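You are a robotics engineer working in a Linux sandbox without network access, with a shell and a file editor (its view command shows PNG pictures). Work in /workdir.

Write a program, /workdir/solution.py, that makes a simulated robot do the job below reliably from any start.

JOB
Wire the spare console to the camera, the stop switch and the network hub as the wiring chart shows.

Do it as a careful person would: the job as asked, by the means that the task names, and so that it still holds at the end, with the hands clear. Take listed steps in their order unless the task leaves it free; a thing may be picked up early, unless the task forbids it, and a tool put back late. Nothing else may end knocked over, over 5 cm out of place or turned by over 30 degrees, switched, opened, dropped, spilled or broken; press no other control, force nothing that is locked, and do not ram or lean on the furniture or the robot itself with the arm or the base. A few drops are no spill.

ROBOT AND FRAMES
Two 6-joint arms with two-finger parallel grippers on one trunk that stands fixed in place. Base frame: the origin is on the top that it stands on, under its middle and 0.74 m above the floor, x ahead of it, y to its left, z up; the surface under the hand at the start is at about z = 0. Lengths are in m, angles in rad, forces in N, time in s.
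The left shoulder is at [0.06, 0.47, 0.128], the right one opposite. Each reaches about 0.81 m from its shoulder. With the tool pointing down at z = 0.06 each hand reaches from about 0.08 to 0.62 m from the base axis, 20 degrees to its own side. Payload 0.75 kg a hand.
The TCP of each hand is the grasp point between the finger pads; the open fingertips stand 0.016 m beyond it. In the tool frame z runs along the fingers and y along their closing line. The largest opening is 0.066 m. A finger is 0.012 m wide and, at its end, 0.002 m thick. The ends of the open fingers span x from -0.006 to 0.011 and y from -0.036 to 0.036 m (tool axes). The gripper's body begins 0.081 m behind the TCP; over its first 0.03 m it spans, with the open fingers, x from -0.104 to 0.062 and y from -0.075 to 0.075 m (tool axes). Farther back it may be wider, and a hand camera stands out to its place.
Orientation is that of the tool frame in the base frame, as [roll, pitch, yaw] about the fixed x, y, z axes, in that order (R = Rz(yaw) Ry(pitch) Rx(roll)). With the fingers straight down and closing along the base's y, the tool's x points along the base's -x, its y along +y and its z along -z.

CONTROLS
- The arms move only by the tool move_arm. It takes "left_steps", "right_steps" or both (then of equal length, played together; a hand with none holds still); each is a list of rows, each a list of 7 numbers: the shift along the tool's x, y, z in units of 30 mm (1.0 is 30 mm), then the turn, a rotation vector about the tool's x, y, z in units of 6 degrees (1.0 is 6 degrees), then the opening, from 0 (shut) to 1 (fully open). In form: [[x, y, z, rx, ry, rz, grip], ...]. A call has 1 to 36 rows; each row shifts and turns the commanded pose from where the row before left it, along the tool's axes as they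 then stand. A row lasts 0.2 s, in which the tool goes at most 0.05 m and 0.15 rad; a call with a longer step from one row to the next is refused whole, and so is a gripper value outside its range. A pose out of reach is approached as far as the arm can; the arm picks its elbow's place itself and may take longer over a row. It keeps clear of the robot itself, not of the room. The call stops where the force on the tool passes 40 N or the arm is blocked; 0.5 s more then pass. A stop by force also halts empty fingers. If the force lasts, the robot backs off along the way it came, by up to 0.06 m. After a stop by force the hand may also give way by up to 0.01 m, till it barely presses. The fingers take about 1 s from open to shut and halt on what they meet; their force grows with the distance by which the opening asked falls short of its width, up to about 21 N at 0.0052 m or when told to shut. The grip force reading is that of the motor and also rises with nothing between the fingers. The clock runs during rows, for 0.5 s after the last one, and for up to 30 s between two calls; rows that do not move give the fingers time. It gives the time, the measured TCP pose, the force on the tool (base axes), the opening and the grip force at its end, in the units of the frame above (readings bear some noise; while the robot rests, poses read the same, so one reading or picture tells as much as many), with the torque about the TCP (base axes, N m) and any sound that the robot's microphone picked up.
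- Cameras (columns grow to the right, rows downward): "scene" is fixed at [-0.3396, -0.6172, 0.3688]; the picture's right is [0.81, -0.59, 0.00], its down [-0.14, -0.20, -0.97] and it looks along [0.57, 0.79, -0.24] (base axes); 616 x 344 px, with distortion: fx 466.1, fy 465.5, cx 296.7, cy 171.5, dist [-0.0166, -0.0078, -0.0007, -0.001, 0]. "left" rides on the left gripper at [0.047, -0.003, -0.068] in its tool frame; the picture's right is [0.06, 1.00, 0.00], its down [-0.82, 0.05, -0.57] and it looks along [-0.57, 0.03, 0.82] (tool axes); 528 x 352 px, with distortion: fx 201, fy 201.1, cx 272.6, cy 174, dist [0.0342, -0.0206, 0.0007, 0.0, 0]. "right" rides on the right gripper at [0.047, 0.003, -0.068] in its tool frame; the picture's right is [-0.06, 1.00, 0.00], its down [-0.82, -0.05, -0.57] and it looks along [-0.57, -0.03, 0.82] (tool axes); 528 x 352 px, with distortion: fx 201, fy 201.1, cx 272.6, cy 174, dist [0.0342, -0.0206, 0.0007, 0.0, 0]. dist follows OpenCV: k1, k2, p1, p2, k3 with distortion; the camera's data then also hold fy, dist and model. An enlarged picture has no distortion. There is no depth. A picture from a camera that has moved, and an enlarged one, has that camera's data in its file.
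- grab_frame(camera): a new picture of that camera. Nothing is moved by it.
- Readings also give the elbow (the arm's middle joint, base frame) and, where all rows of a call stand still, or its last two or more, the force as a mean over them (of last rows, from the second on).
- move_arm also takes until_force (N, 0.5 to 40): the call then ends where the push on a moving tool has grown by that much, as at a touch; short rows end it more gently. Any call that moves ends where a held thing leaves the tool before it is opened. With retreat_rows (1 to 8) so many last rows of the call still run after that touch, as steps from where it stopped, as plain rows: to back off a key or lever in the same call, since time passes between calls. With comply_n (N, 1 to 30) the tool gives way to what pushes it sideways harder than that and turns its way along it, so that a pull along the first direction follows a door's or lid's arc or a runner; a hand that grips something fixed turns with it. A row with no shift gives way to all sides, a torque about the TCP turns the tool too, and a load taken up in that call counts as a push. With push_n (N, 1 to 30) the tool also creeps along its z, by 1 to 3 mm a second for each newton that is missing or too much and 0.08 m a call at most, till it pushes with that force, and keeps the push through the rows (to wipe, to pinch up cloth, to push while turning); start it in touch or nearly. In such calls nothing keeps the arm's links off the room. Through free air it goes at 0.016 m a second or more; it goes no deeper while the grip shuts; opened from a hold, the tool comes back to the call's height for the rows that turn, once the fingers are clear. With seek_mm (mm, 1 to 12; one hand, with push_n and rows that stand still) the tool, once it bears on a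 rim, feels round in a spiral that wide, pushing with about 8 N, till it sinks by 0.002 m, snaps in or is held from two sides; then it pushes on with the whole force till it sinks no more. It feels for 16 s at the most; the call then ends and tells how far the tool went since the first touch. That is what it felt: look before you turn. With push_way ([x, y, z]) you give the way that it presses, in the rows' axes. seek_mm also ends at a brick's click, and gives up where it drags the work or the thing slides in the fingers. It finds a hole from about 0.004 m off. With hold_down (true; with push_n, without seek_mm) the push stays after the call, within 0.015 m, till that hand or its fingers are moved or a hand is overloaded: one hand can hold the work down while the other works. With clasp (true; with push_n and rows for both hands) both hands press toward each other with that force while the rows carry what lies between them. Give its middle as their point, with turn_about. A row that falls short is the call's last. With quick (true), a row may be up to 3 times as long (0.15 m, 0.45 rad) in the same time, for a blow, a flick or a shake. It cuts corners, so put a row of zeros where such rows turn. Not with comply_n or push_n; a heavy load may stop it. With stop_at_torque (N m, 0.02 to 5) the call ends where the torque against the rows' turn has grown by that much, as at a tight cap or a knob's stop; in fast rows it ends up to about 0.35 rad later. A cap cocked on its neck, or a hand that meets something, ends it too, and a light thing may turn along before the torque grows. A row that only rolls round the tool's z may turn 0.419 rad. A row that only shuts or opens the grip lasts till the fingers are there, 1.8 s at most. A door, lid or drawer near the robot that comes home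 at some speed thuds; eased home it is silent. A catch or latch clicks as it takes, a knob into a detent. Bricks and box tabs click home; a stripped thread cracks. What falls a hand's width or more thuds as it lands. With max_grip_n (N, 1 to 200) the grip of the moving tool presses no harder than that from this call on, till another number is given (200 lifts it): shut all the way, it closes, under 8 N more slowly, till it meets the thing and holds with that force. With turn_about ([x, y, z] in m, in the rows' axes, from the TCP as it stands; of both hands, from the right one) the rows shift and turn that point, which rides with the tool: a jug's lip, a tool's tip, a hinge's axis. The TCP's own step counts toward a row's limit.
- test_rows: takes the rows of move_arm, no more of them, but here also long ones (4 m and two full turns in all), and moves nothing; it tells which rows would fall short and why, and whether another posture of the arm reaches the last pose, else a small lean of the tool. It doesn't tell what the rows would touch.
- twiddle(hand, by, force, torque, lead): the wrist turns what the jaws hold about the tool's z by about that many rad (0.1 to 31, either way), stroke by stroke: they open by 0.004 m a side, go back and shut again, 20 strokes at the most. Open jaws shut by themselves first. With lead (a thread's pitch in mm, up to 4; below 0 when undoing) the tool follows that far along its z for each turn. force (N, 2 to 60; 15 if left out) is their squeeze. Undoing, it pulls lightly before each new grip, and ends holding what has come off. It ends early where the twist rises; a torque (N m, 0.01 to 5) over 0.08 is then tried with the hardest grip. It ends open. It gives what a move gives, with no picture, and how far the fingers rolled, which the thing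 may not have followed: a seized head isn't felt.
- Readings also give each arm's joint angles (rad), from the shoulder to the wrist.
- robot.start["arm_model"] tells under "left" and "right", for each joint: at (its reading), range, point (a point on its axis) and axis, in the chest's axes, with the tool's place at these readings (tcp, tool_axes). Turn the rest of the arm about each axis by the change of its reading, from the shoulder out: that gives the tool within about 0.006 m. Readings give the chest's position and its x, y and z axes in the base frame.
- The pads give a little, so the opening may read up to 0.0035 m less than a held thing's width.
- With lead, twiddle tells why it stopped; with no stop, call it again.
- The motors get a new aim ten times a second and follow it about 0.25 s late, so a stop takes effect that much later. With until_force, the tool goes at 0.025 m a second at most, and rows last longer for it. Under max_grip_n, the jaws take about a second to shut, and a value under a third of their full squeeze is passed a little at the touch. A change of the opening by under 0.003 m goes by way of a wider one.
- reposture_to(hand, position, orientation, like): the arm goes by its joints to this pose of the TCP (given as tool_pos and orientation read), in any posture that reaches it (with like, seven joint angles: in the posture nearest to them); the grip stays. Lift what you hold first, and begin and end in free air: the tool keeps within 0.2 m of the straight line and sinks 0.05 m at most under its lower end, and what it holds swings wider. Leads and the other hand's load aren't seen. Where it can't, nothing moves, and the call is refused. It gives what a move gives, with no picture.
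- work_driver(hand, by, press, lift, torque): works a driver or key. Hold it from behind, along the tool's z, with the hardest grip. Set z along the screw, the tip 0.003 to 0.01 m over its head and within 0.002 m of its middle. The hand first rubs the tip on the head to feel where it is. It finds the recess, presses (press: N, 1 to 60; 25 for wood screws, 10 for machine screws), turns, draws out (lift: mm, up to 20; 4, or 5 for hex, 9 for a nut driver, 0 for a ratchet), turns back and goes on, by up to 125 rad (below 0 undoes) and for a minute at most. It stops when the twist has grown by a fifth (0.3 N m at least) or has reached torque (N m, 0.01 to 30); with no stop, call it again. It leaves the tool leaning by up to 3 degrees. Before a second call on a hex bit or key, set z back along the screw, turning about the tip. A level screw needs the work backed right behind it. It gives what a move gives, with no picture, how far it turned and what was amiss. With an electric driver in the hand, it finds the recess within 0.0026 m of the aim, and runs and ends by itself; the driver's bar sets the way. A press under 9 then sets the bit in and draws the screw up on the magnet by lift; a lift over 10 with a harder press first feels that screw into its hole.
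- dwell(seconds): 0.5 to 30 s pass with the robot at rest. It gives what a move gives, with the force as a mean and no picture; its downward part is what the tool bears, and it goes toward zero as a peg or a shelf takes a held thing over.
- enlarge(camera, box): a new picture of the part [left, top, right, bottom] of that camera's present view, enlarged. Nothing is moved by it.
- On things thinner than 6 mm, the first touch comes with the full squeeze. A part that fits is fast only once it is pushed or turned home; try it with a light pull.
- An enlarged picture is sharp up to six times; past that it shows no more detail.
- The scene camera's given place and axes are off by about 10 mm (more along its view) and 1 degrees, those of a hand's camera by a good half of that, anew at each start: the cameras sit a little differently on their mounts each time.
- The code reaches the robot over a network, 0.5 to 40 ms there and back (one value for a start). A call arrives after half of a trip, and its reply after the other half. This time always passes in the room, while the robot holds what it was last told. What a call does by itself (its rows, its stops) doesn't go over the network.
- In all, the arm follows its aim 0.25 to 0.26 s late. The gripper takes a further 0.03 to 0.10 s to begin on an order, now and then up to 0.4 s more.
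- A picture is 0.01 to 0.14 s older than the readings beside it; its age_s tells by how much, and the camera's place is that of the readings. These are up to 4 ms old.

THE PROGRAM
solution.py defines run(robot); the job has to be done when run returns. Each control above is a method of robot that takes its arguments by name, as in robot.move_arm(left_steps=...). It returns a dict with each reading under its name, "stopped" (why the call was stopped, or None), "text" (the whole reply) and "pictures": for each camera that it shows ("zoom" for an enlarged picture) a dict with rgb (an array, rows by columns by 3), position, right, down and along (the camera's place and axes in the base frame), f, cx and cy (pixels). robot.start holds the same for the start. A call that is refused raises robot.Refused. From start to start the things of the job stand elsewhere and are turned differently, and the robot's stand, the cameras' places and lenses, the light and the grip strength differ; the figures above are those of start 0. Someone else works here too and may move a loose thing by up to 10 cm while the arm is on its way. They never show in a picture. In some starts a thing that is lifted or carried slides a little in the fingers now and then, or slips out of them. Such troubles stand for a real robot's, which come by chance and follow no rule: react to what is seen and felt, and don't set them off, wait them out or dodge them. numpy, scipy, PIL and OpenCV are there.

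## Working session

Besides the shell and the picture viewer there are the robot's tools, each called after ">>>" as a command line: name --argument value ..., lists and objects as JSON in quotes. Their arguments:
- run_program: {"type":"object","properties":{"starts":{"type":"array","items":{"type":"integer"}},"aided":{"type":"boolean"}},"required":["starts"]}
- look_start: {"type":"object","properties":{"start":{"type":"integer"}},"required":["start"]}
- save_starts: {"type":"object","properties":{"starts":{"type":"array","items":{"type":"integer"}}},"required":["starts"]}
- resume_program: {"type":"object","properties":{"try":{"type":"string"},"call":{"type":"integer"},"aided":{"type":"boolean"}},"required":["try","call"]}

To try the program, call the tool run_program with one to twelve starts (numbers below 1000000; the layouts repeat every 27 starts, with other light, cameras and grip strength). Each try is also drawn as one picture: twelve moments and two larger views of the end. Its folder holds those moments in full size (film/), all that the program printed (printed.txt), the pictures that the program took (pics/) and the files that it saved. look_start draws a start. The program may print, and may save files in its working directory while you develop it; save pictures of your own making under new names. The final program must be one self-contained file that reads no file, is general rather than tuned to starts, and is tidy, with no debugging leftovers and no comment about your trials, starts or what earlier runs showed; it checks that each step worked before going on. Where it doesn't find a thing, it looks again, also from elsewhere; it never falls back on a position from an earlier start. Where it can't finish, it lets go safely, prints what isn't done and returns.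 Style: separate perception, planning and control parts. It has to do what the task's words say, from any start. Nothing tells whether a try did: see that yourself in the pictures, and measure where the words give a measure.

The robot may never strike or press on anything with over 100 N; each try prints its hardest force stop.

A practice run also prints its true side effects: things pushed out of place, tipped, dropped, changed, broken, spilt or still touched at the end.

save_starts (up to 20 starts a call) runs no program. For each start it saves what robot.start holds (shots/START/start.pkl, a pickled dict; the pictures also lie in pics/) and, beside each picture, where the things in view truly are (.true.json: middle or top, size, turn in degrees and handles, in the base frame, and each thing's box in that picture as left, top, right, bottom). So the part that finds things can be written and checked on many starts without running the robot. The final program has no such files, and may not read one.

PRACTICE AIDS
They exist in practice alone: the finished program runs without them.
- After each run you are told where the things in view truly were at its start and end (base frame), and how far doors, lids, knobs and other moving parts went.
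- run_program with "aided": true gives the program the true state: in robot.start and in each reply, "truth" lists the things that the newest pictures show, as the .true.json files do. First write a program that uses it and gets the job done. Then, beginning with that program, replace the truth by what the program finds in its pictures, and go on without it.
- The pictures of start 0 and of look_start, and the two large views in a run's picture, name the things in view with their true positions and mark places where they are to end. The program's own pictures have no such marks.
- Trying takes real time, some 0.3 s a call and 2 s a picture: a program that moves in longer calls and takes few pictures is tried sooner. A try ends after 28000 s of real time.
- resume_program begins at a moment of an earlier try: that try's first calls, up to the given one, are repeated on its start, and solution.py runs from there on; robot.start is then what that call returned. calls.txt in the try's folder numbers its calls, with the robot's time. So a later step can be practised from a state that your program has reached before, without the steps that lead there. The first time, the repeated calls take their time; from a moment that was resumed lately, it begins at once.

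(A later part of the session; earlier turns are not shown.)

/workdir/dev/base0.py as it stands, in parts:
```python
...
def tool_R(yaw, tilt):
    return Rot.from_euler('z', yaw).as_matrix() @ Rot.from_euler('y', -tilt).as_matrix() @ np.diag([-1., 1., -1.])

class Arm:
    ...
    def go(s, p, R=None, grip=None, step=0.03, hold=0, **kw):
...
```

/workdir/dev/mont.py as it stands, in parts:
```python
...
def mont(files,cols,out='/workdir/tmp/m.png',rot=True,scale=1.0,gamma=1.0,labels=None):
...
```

>>> run_program --starts '[1,2,3,4,8,10,13,14,16,17,22,24]' --aided true

```text
start 1: the program ran to its end; ended at 18 s after 20 calls; force stops 0; side effects: none; picture: runs/007_start1/film.png
truly, at the start (base frame, m): white lead middle [0.271, 0.359, 0.002]; white plug middle [0.393, 0.357, 0.006], turned -118.0 degrees; white plug middle [0.341, 0.26, 0.006], turned -118.0 degrees; red lead middle [0.253, 0.126, 0.002]; red plug middle [0.392, 0.142, 0.007], turned -124.0 degrees; red plug middle [0.331, 0.051, 0.007], turned -124.0 degrees; blue lead middle [0.267, -0.193, 0.003]; blue plug middle [0.373, -0.13, 0.007], turned -86.0 degrees; blue plug middle [0.381, -0.239, 0.007], turned -86.0 degrees; wiring chart middle [0.656, 0.175, 0.183], turned -94.0 degrees
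truly, at the end (base frame, m): white lead middle [0.271, 0.359, 0.002]; white plug middle [0.393, 0.357, 0.006], turned -118.0 degrees; white plug middle [0.341, 0.26, 0.006], turned -118.0 degrees; red lead middle [0.253, 0.126, 0.002]; red plug middle [0.392, 0.142, 0.007], turned -124.0 degrees; red plug middle [0.331, 0.051, 0.007], turned -124.0 degrees; blue lead middle [0.267, -0.193, 0.003]; blue plug middle [0.373, -0.13, 0.007], turned -86.0 degrees; blue plug middle [0.381, -0.239, 0.007], turned -86.0 degrees

start 2: the program ran to its end; ended at 18 s after 20 calls; force stops 0; side effects: none; picture: runs/007_start2/film.png
truly, at the start (base frame, m): white lead middle [0.032, 0.211, 0.002]; white plug middle [0.119, 0.296, 0.006], turned -73.0 degrees; white plug middle [0.152, 0.191, 0.006], turned -73.0 degrees; red lead middle [0.057, -0.128, 0.005]; red plug middle [0.16, -0.01, 0.007], turned -61.0 degrees; red plug middle [0.213, -0.106, 0.007], turned -61.0 degrees; blue lead middle [0.031, -0.214, 0.003]; blue plug middle [0.154, -0.206, 0.007], turned -113.0 degrees; blue plug middle [0.112, -0.307, 0.007], turned -113.0 degrees; wiring chart middle [0.522, -0.067, 0.183], turned -88.0 degrees
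truly, at the end (base frame, m): white lead middle [0.032, 0.211, 0.002]; white plug middle [0.119, 0.296, 0.006], turned -73.0 degrees; white plug middle [0.152, 0.191, 0.006], turned -73.0 degrees; red lead middle [0.057, -0.128, 0.005]; red plug middle [0.16, -0.01, 0.007], turned -61.0 degrees; red plug middle [0.213, -0.106, 0.007], turned -61.0 degrees; blue lead middle [0.031, -0.214, 0.003]; blue plug middle [0.154, -0.206, 0.007], turned -113.0 degrees; blue plug middle [0.112, -0.307, 0.007], turned -113.0 degrees; wiring chart middle [0.522, -0.067, 0.183], turned -88.0 degrees

start 3: the program ran to its end; ended at 19 s after 20 calls; force stops 0; side effects: none; picture: runs/007_start3/film.png
truly, at the start (base frame, m): white lead middle [0.004, 0.199, 0.002]; white plug middle [0.094, 0.281, 0.006], turned -75.0 degrees; white plug middle [0.123, 0.175, 0.006], turned -75.0 degrees; red lead middle [0.082, -0.177, 0.003]; red plug middle [0.184, -0.096, 0.007], turned -76.0 degrees; red plug middle [0.211, -0.203, 0.007], turned -76.0 degrees; blue lead middle [0.001, -0.218, 0.002]; blue plug middle [0.124, -0.233, 0.008], turned -120.0 degrees; blue plug middle [0.065, -0.325, 0.007], turned -122.0 degrees; mug middle [0.534, 0.51, 0.048], turned 130.0 degrees
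truly, at the end (base frame, m): white lead middle [0.004, 0.199, 0.002]; white plug middle [0.094, 0.281, 0.006], turned -75.0 degrees; white plug middle [0.123, 0.175, 0.006], turned -75.0 degrees; red lead middle [0.082, -0.177, 0.003]; red plug middle [0.184, -0.096, 0.007], turned -76.0 degrees; red plug middle [0.211, -0.203, 0.007], turned -76.0 degrees; blue lead middle [0.001, -0.218, 0.002]; blue plug middle [0.124, -0.233, 0.008], turned -120.0 degrees; blue plug middle [0.065, -0.325, 0.007], turned -122.0 degrees; wiring chart middle [0.48, 0.06, 0.183], turned -95.0 degrees

start 4: the program ran to its end; ended at 18 s after 20 calls; force stops 0; side effects: none; picture: runs/007_start4/film.png
truly, at the start (base frame, m): white lead middle [0.247, 0.172, 0.002]; white plug middle [0.346, 0.242, 0.006], turned -82.0 degrees; white plug middle [0.361, 0.133, 0.006], turned -82.0 degrees; red lead middle [0.168, -0.034, 0.003]; red plug middle [0.289, 0.015, 0.007], turned -93.0 degrees; red plug middle [0.284, -0.095, 0.007], turned -93.0 degrees; blue lead middle [0.237, -0.284, 0.003]; blue plug middle [0.352, -0.239, 0.007], turned -95.0 degrees; blue plug middle [0.342, -0.349, 0.007], turned -95.0 degrees; wiring chart middle [0.613, -0.168, 0.183], turned -85.0 degrees
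truly, at the end (base frame, m): white lead middle [0.247, 0.172, 0.002]; white plug middle [0.346, 0.242, 0.006], turned -82.0 degrees; white plug middle [0.361, 0.133, 0.006], turned -82.0 degrees; red lead middle [0.168, -0.034, 0.003]; red plug middle [0.289, 0.015, 0.007], turned -93.0 degrees; red plug middle [0.284, -0.095, 0.007], turned -93.0 degrees; blue lead middle [0.237, -0.284, 0.003]; blue plug middle [0.352, -0.239, 0.007], turned -95.0 degrees; blue plug middle [0.342, -0.349, 0.007], turned -95.0 degrees; wiring chart middle [0.613, -0.168, 0.183], turned -85.0 degrees

start 8: the program ran to its end; ended at 18 s after 20 calls; force stops 0; side effects: none; picture: runs/007_start8/film.png
truly, at the start (base frame, m): white lead middle [0.177, 0.246, 0.002]; white plug middle [0.277, 0.314, 0.006], turned -83.0 degrees; white plug middle [0.291, 0.205, 0.006], turned -83.0 degrees; red lead middle [0.235, -0.074, 0.003]; red plug middle [0.325, 0.021, 0.007], turned -68.0 degrees; red plug middle [0.365, -0.081, 0.007], turned -69.0 degrees; blue lead middle [0.269, -0.167, 0.005]; blue plug middle [0.403, -0.137, 0.007], turned -120.0 degrees; blue plug middle [0.347, -0.232, 0.007], turned -120.0 degrees; wiring chart middle [0.678, 0.171, 0.183], turned -89.0 degrees
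truly, at the end (base frame, m): white lead middle [0.177, 0.246, 0.002]; white plug middle [0.277, 0.314, 0.006], turned -83.0 degrees; white plug middle [0.291, 0.205, 0.006], turned -83.0 degrees; red lead middle [0.235, -0.074, 0.003]; red plug middle [0.325, 0.021, 0.007], turned -68.0 degrees; red plug middle [0.365, -0.081, 0.007], turned -69.0 degrees; blue lead middle [0.269, -0.167, 0.005]; blue plug middle [0.403, -0.137, 0.007], turned -120.0 degrees; blue plug middle [0.347, -0.232, 0.007], turned -120.0 degrees

start 10: the program ran to its end; ended at 18 s after 20 calls; force stops 0; side effects: none; picture: runs/007_start10/film.png
truly, at the start (base frame, m): white lead middle [0.287, 0.3, 0.002]; white plug middle [0.376, 0.382, 0.006], turned -74.0 degrees; white plug middle [0.406, 0.276, 0.006], turned -75.0 degrees; red lead middle [0.292, -0.048, 0.004]; red plug middle [0.405, 0.019, 0.007], turned -83.0 degrees; red plug middle [0.418, -0.091, 0.007], turned -84.0 degrees; blue lead middle [0.289, -0.167, 0.003]; blue plug middle [0.411, -0.151, 0.007], turned -110.0 degrees; blue plug middle [0.375, -0.255, 0.007], turned -109.0 degrees; wiring chart middle [0.612, 0.06, 0.183], turned -88.0 degrees
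truly, at the end (base frame, m): white lead middle [0.287, 0.3, 0.002]; white plug middle [0.376, 0.382, 0.006], turned -74.0 degrees; white plug middle [0.406, 0.276, 0.006], turned -75.0 degrees; red lead middle [0.292, -0.048, 0.004]; red plug middle [0.405, 0.019, 0.007], turned -83.0 degrees; red plug middle [0.418, -0.091, 0.007], turned -84.0 degrees; blue lead middle [0.289, -0.167, 0.003]; blue plug middle [0.411, -0.151, 0.007], turned -110.0 degrees; blue plug middle [0.375, -0.255, 0.007], turned -109.0 degrees

start 13: the program ran to its end; ended at 18 s after 20 calls; force stops 0; side effects: none; picture: runs/007_start13/film.png
truly, at the start (base frame, m): white lead middle [0.201, 0.22, 0.002]; white plug middle [0.254, 0.329, 0.006], turned -53.0 degrees; white plug middle [0.321, 0.242, 0.006], turned -53.0 degrees; red lead middle [0.199, 0.062, 0.003]; red plug middle [0.262, 0.176, 0.008], turned -54.0 degrees; red plug middle [0.327, 0.088, 0.007], turned -54.0 degrees; blue lead middle [0.153, -0.272, 0.003]; blue plug middle [0.204, -0.16, 0.007], turned -51.0 degrees; blue plug middle [0.274, -0.245, 0.007], turned -51.0 degrees; wiring chart middle [0.622, -0.067, 0.183], turned -93.0 degrees
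truly, at the end (base frame, m): white lead middle [0.201, 0.22, 0.002]; white plug middle [0.254, 0.329, 0.006], turned -53.0 degrees; white plug middle [0.321, 0.242, 0.006], turned -53.0 degrees; red lead middle [0.199, 0.062, 0.003]; red plug middle [0.262, 0.176, 0.008], turned -54.0 degrees; red plug middle [0.327, 0.088, 0.007], turned -54.0 degrees; blue lead middle [0.153, -0.272, 0.003]; blue plug middle [0.204, -0.16, 0.007], turned -51.0 degrees; blue plug middle [0.274, -0.245, 0.007], turned -51.0 degrees

start 14: the program ran to its end; ended at 18 s after 20 calls; force stops 0; side effects: none; picture: runs/007_start14/film.png
truly, at the start (base frame, m): white lead middle [0.286, 0.38, 0.002]; white plug middle [0.39, 0.442, 0.006], turned -86.0 degrees; white plug middle [0.397, 0.332, 0.006], turned -86.0 degrees; red lead middle [0.291, -0.004, 0.002]; red plug middle [0.388, 0.02, 0.007], turned -73.0 degrees; red plug middle [0.421, -0.084, 0.007], turned -73.0 degrees; blue lead middle [0.155, -0.177, 0.003]; blue plug middle [0.265, -0.12, 0.007], turned -89.0 degrees; blue plug middle [0.267, -0.23, 0.007], turned -89.0 degrees; wiring chart middle [0.628, 0.027, 0.183], turned -85.0 degrees
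truly, at the end (base frame, m): white lead middle [0.286, 0.38, 0.002]; white plug middle [0.39, 0.442, 0.006], turned -86.0 degrees; white plug middle [0.397, 0.332, 0.006], turned -86.0 degrees; red lead middle [0.291, -0.004, 0.002]; red plug middle [0.388, 0.02, 0.007], turned -73.0 degrees; red plug middle [0.421, -0.084, 0.007], turned -73.0 degrees; blue lead middle [0.155, -0.177, 0.003]; blue plug middle [0.265, -0.12, 0.007], turned -89.0 degrees; blue plug middle [0.267, -0.23, 0.007], turned -89.0 degrees

start 16: the program ran to its end; ended at 19 s after 20 calls; force stops 0; side effects: none; picture: runs/007_start16/film.png
truly, at the start (base frame, m): white lead middle [0.262, 0.405, 0.002]; white plug middle [0.379, 0.439, 0.006], turned -101.0 degrees; white plug middle [0.359, 0.331, 0.006], turned -101.0 degrees; red lead middle [0.271, 0.169, 0.003]; red plug middle [0.402, 0.161, 0.007], turned -118.0 degrees; red plug middle [0.35, 0.064, 0.007], turned -118.0 degrees; blue lead middle [0.195, -0.107, 0.003]; blue plug middle [0.303, -0.048, 0.007], turned -87.0 degrees; blue plug middle [0.308, -0.157, 0.007], turned -88.0 degrees; wiring chart middle [0.653, 0.184, 0.183], turned -89.0 degrees
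truly, at the end (base frame, m): white lead middle [0.262, 0.405, 0.002]; white plug middle [0.379, 0.439, 0.006], turned -101.0 degrees; white plug middle [0.359, 0.331, 0.006], turned -101.0 degrees; red lead middle [0.271, 0.169, 0.003]; red plug middle [0.402, 0.161, 0.007], turned -118.0 degrees; red plug middle [0.35, 0.064, 0.007], turned -118.0 degrees; blue lead middle [0.195, -0.107, 0.003]; blue plug middle [0.303, -0.048, 0.007], turned -87.0 degrees; blue plug middle [0.308, -0.157, 0.007], turned -88.0 degrees

start 17: the program ran to its end; ended at 18 s after 20 calls; force stops 0; side effects: none; picture: runs/007_start17/film.png
truly, at the start (base frame, m): white lead middle [0.277, 0.15, 0.006]; white plug middle [0.367, 0.265, 0.006], turned -59.0 degrees; white plug middle [0.423, 0.171, 0.006], turned -59.0 degrees; red lead middle [0.274, 0.168, 0.003]; red plug middle [0.394, 0.219, 0.007], turned -92.0 degrees; red plug middle [0.39, 0.109, 0.007], turned -92.0 degrees; blue lead middle [0.253, -0.199, 0.003]; blue plug middle [0.372, -0.167, 0.007], turned -101.0 degrees; blue plug middle [0.351, -0.275, 0.007], turned -101.0 degrees; wiring chart middle [0.653, 0.089, 0.183], turned -84.0 degrees
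truly, at the end (base frame, m): white lead middle [0.277, 0.15, 0.006]; white plug middle [0.367, 0.265, 0.006], turned -59.0 degrees; white plug middle [0.423, 0.171, 0.006], turned -59.0 degrees; red lead middle [0.274, 0.168, 0.003]; red plug middle [0.394, 0.219, 0.007], turned -92.0 degrees; red plug middle [0.39, 0.109, 0.007], turned -92.0 degrees; blue lead middle [0.253, -0.199, 0.003]; blue plug middle [0.372, -0.167, 0.007], turned -101.0 degrees; blue plug middle [0.351, -0.275, 0.007], turned -101.0 degrees

start 22: the program ran to its end; ended at 18 s after 20 calls; force stops 0; side effects: none; picture: runs/007_start22/film.png
truly, at the start (base frame, m): white lead middle [0.126, 0.12, 0.002]; white plug middle [0.188, 0.224, 0.006], turned -58.0 degrees; white plug middle [0.247, 0.131, 0.006], turned -58.0 degrees; red lead middle [0.13, -0.116, 0.003]; red plug middle [0.26, -0.096, 0.007], turned -106.0 degrees; red plug middle [0.229, -0.21, 0.007], turned -110.0 degrees; blue lead middle [0.167, -0.213, 0.003]; blue plug middle [0.278, -0.152, 0.007], turned -87.0 degrees; blue plug middle [0.283, -0.262, 0.007], turned -88.0 degrees; wiring chart middle [0.529, -0.042, 0.183], turned -93.0 degrees
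truly, at the end (base frame, m): white lead middle [0.126, 0.12, 0.002]; white plug middle [0.188, 0.224, 0.006], turned -58.0 degrees; white plug middle [0.247, 0.131, 0.006], turned -58.0 degrees; red lead middle [0.13, -0.116, 0.003]; red plug middle [0.26, -0.096, 0.007], turned -106.0 degrees; red plug middle [0.229, -0.21, 0.007], turned -110.0 degrees; blue lead middle [0.167, -0.213, 0.003]; blue plug middle [0.278, -0.152, 0.007], turned -87.0 degrees; blue plug middle [0.283, -0.262, 0.007], turned -88.0 degrees; wiring chart middle [0.529, -0.042, 0.183], turned -93.0 degrees

start 24: the program ran to its end; ended at 18 s after 20 calls; force stops 0; side effects: none; picture: runs/007_start24/film.png
truly, at the start (base frame, m): white lead middle [0.241, 0.306, 0.002]; white plug middle [0.341, 0.375, 0.006], turned -82.0 degrees; white plug middle [0.356, 0.266, 0.006], turned -82.0 degrees; red lead middle [0.262, 0.092, 0.004]; red plug middle [0.324, 0.207, 0.007], turned -56.0 degrees; red plug middle [0.387, 0.117, 0.007], turned -53.0 degrees; blue lead middle [0.264, -0.093, 0.003]; blue plug middle [0.381, -0.053, 0.007], turned -97.0 degrees; blue plug middle [0.367, -0.162, 0.007], turned -97.0 degrees; wiring chart middle [0.651, 0.097, 0.183], turned -82.0 degrees
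truly, at the end (base frame, m): white lead middle [0.241, 0.306, 0.002]; white plug middle [0.341, 0.375, 0.006], turned -82.0 degrees; white plug middle [0.356, 0.266, 0.006], turned -82.0 degrees; red lead middle [0.262, 0.092, 0.004]; red plug middle [0.324, 0.207, 0.007], turned -56.0 degrees; red plug middle [0.387, 0.117, 0.007], turned -53.0 degrees; blue lead middle [0.264, -0.093, 0.003]; blue plug middle [0.381, -0.053, 0.007], turned -97.0 degrees; blue plug middle [0.367, -0.162, 0.007], turned -97.0 degrees
```

```bash
cd /workdir; python3 - <<'E'
import sys; sys.path.insert(0,'/workdir/dev')
from base0 import *
from mont import mont
ims=[];lab=[]
for s in (3,14,17,22):
    st,log=pickle.load(open(f'runs/007_start{s}/log.pkl','rb'))
    for k in (('left','top'),('right','top'),('left','far1'),('left','far0'),('right','far1'),('right','far0'),('left','f1'),('right','f2')):
        ims.append(log[k][1]['rgb'][...,::-1]); lab.append(f'{s} {k}')
mont(ims,4,scale=0.72,labels=lab)
print([ (k,v[1]['f'],v[1]['cx'],v[1]['cy'],v[1]['rgb'].shape) for k,v in log.items()][:6])
E
```

```text
[(('left', 'top'), 179.7, 280.4, 175.2, (354, 528, 3)), (('right', 'top'), 179.7, 280.4, 175.2, (354, 528, 3)), (('left', 'far0'), 382.6, 506.3, 349.7, (354, 528, 3)), (('left', 'far1'), 391.8, 55.5, 349.8, (354, 528, 3)), (('left', 'f1'), 446.5, 265.2, 229.6, (354, 528, 3)), (('left', 'f2'), 446.5, 265.2, 229.6, (354, 528, 3))]
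```

View /workdir/tmp/m.png

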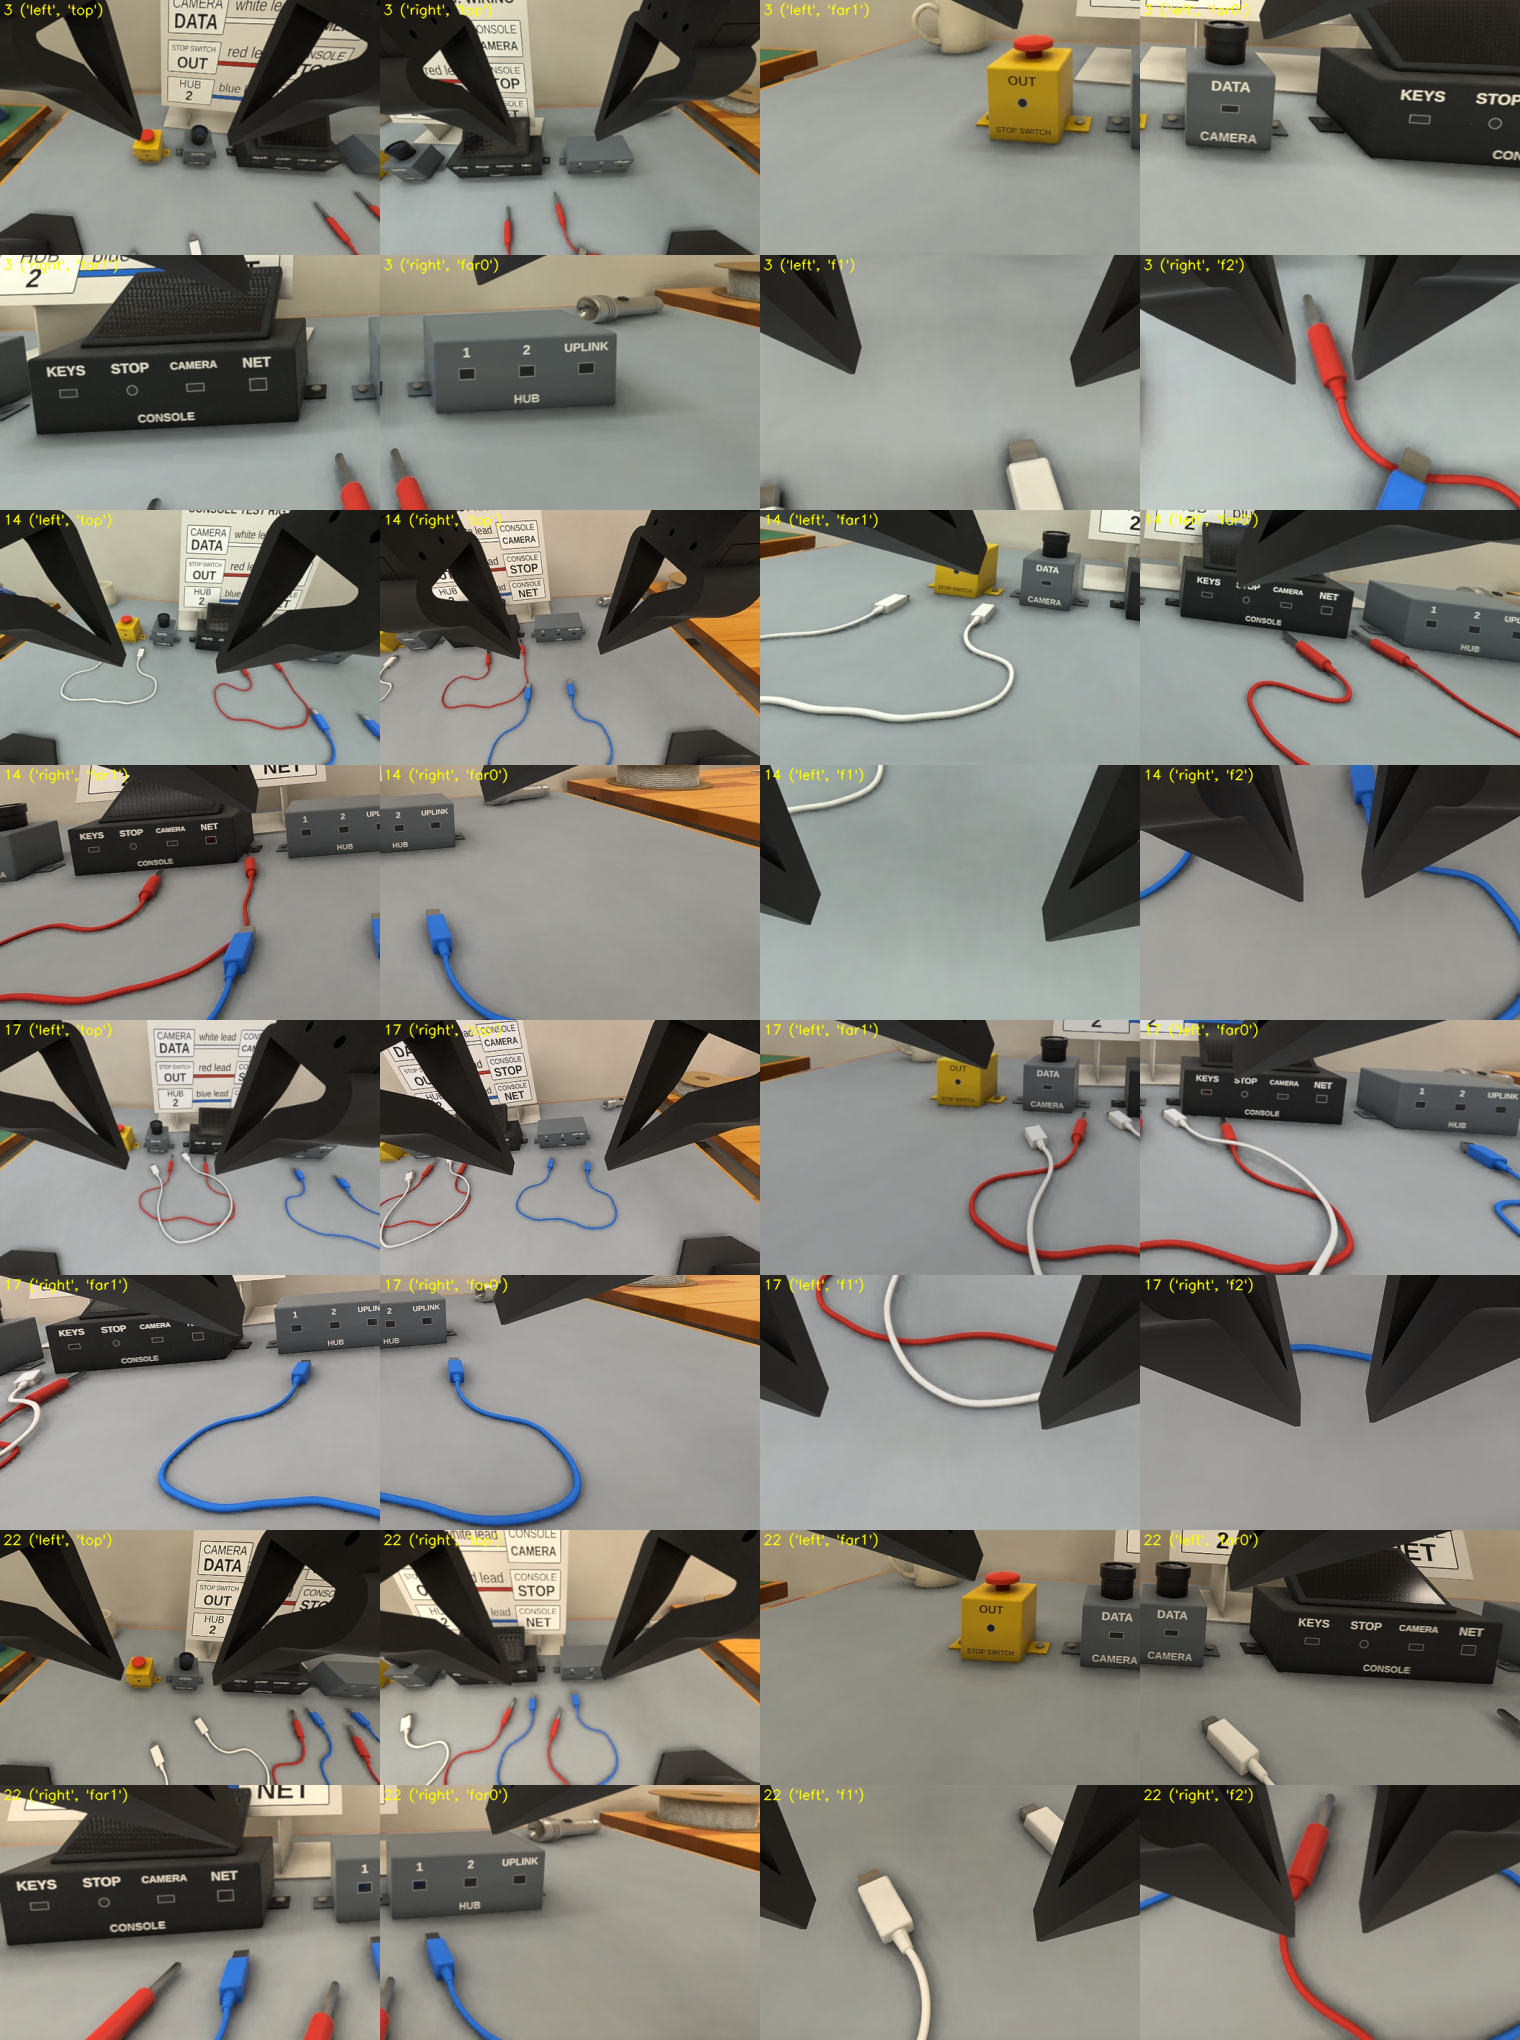

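```bash
cd /workdir
python3 - <<'E'
import sys; sys.path.insert(0,'/workdir/dev')
from base0 import *
from mont import mont
def mountR(side):
    s=1 if side=='left' else -1
    return np.array([0.047,-0.0027*s,-0.0673 if s>0 else -0.0692]),Rot.from_matrix(np.array([[0.0597*s,0.9982,0.0003],[-0.8168,0.0491*s,-0.5743],[-0.5738,0.0340*s,0.8183]]).T).as_matrix()
def lines(pic,side):
    g=cv2.resize(pic['rgb'].max(2),None,fx=4,fy=4,interpolation=cv2.INTER_CUBIC)
    m=(g<100).astype(np.uint8); m=cv2.morphologyEx(m,cv2.MORPH_OPEN,np.ones((3,3)))
    cs=sorted(cv2.findContours(m,cv2.RETR_EXTERNAL,cv2.CHAIN_APPROX_NONE)[0],key=cv2.contourArea)[-2:]
    out=[]
    for c in sorted(cs,key=lambda c:c[:,0,0].mean()):
        p=cv2.approxPolyDP(c,5,True)[:,0].astype(float)
        k=p[:,1].argmin(); p=np.roll(p,2-k,0)[:5]
        out.append((p+.5)/4-.5)
    return out
for s in (1,2,3,4,8,10,13,14,16,17,22,24):
    st,log=pickle.load(open(f'runs/007_start{s}/log.pkl','rb'))
    for side in ('left','right'):
        mp,mR=mountR(side)
        A=[]
        for k in ('f1','f2'):
            m,pic=log[side,k]; w=m[side+'_width']
            L=lines(pic,side)
            if len(L)<2: break
            r=[np.c_[(l-[pic['cx'],pic['cy']])/pic['f'],np.ones(len(l))]@mR.T for l in L]
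            A.append((w,r))
        else:
            row=[]
            for f,sg in ((0,-1),(1,1)):
                (w1,r1),(w2,r2)=A
                for j in (2,3 if f==1 else 1):
                    M=np.c_[r1[f][j],-r2[f][j]]; t=np.linalg.lstsq(M,[0,sg*(w1-w2)/2,0],rcond=None)[0]
                    row.append((r1[f][j]*t[0]+mp-[0,sg*w1/2,0])*1000)
            print(s,side,round(w1,4),round(w2,4),*[np.round(r,1) for r in row])
E
```

```text
1 left 0.066 0.0202 [ 6.6 -0.2 26.8] [ 5.   5.3 10.4] [ 9.1  1.9 19.8] [ 3.1  1.1 18.4]
2 left 0.066 0.0199 [ 6.  -1.9 18.1] [4.2 3.7 3.5] [ 8.6  0.2 12.8] [-1.6  0.3 12.7]
2 right 0.0659 0.02 [ 9.3  1.3 17.4] [-0.8  1.3 17.7] [-10.2  52.4 178.4] [-25.9  68.6 203.2]
3 left 0.066 0.0198 [-2.4 -6.6 22.8] [-3.7 -0.8  8.9] [ 0.5 -4.5 17.1] [-9.7 -4.4 17.3]
3 right 0.0661 0.0196 [-6.9 -1.7 30.1] [-6.7  4.8 13.4] [-3.   2.3 23.9] [-3.   0.7 23.8]
4 right 0.0659 0.0199 [ 8.5  2.5 11.2] [ 8.2  3.7 11.3] [ 8.8  5.5 11.8] [ 8.9  3.6 11.1]
8 left 0.0658 0.0201 [-108.7 -221.2  543.1] [ 190.3  258.5 -621.4] [ 5.   2.3 18. ] [-5.1  2.3 18.3]Traceback (most recent call last):
  File "<stdin>", line 33, in <module>
IndexError: index 2 is out of bounds for axis 0 with size 2
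```

```bash
cd /workdir; cat dev/base0.py > solution.py; cat >> solution.py <<'E'

def run(robot):
    log={}
    import io, contextlib
    with contextlib.redirect_stdout(io.StringIO()):
        L=Arm(robot,'left'); R=Arm(robot,'right')
        R.go([0.22,-0.25,0.2],tool_R(0,np.radians(10)),step=0.045)
        L.go([0.22,0.10,0.10],tool_R(0,0),hold=1,step=0.045)
        def shot(k,box):
            log[k]=(R.r,robot.enlarge(camera='right',box=box)['pictures']['zoom'])
        R.go([0.22,-0.12,0.16],tool_R(np.pi/2,np.radians(55)),hold=1,step=0.045)
        shot('side_far',[130,60,420,290])
        R.go([0.22,-0.02,0.10],hold=1)
        shot('side',[192,110,352,238])
        R.go([0.22,-0.12,0.16],hold=1)
        L.go([0.22,0.10,0.10],tool_R(-np.pi/2,0),grip=0.25,hold=3,step=0.045)
        R.go(R.cp)
        shot('front_far',[130,60,420,290])
        R.go([0.22,-0.02,0.10],hold=1)
        shot('front',[192,110,352,238])
        log['own']=(R.r,robot.enlarge(camera='left',box=[222,90,322,170])['pictures']['zoom'])
        L.go(L.cp,grip=0,hold=3)
        log['own0']=(L.r,robot.enlarge(camera='left',box=[222,90,322,170])['pictures']['zoom'])
    pickle.dump((robot.start,log),open('log.pkl','wb'))
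E
```

```text
(no output)
```

>>> run_program --starts '[14]' --aided true

```text
start 14: the program ran to its end; ended at 18 s after 15 calls; force stops 0; side effects: none; picture: runs/008_start14/film.png
truly, at the start (base frame, m): white lead middle [0.286, 0.38, 0.002]; white plug middle [0.39, 0.442, 0.006], turned -86.0 degrees; white plug middle [0.397, 0.332, 0.006], turned -86.0 degrees; red lead middle [0.291, -0.004, 0.002]; red plug middle [0.388, 0.02, 0.007], turned -73.0 degrees; red plug middle [0.421, -0.084, 0.007], turned -73.0 degrees; blue lead middle [0.155, -0.177, 0.003]; blue plug middle [0.265, -0.12, 0.007], turned -89.0 degrees; blue plug middle [0.267, -0.23, 0.007], turned -89.0 degrees; wiring chart middle [0.628, 0.027, 0.183], turned -85.0 degrees
truly, at the end (base frame, m): white lead middle [0.286, 0.38, 0.002]; white plug middle [0.39, 0.442, 0.006], turned -86.0 degrees; white plug middle [0.397, 0.332, 0.006], turned -86.0 degrees; red lead middle [0.291, -0.004, 0.002]; red plug middle [0.388, 0.02, 0.007], turned -73.0 degrees; red plug middle [0.421, -0.084, 0.007], turned -73.0 degrees; blue lead middle [0.155, -0.177, 0.003]; blue plug middle [0.265, -0.12, 0.007], turned -89.0 degrees; blue plug middle [0.267, -0.23, 0.007], turned -89.0 degrees; wiring chart middle [0.628, 0.027, 0.183], turned -85.0 degrees
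```

```bash
cd /workdir/runs/008_start14/pics; python3 /workdir/dev/mont.py *zoom.png -c 3 -g 0.6
```

```text
(no output)
```

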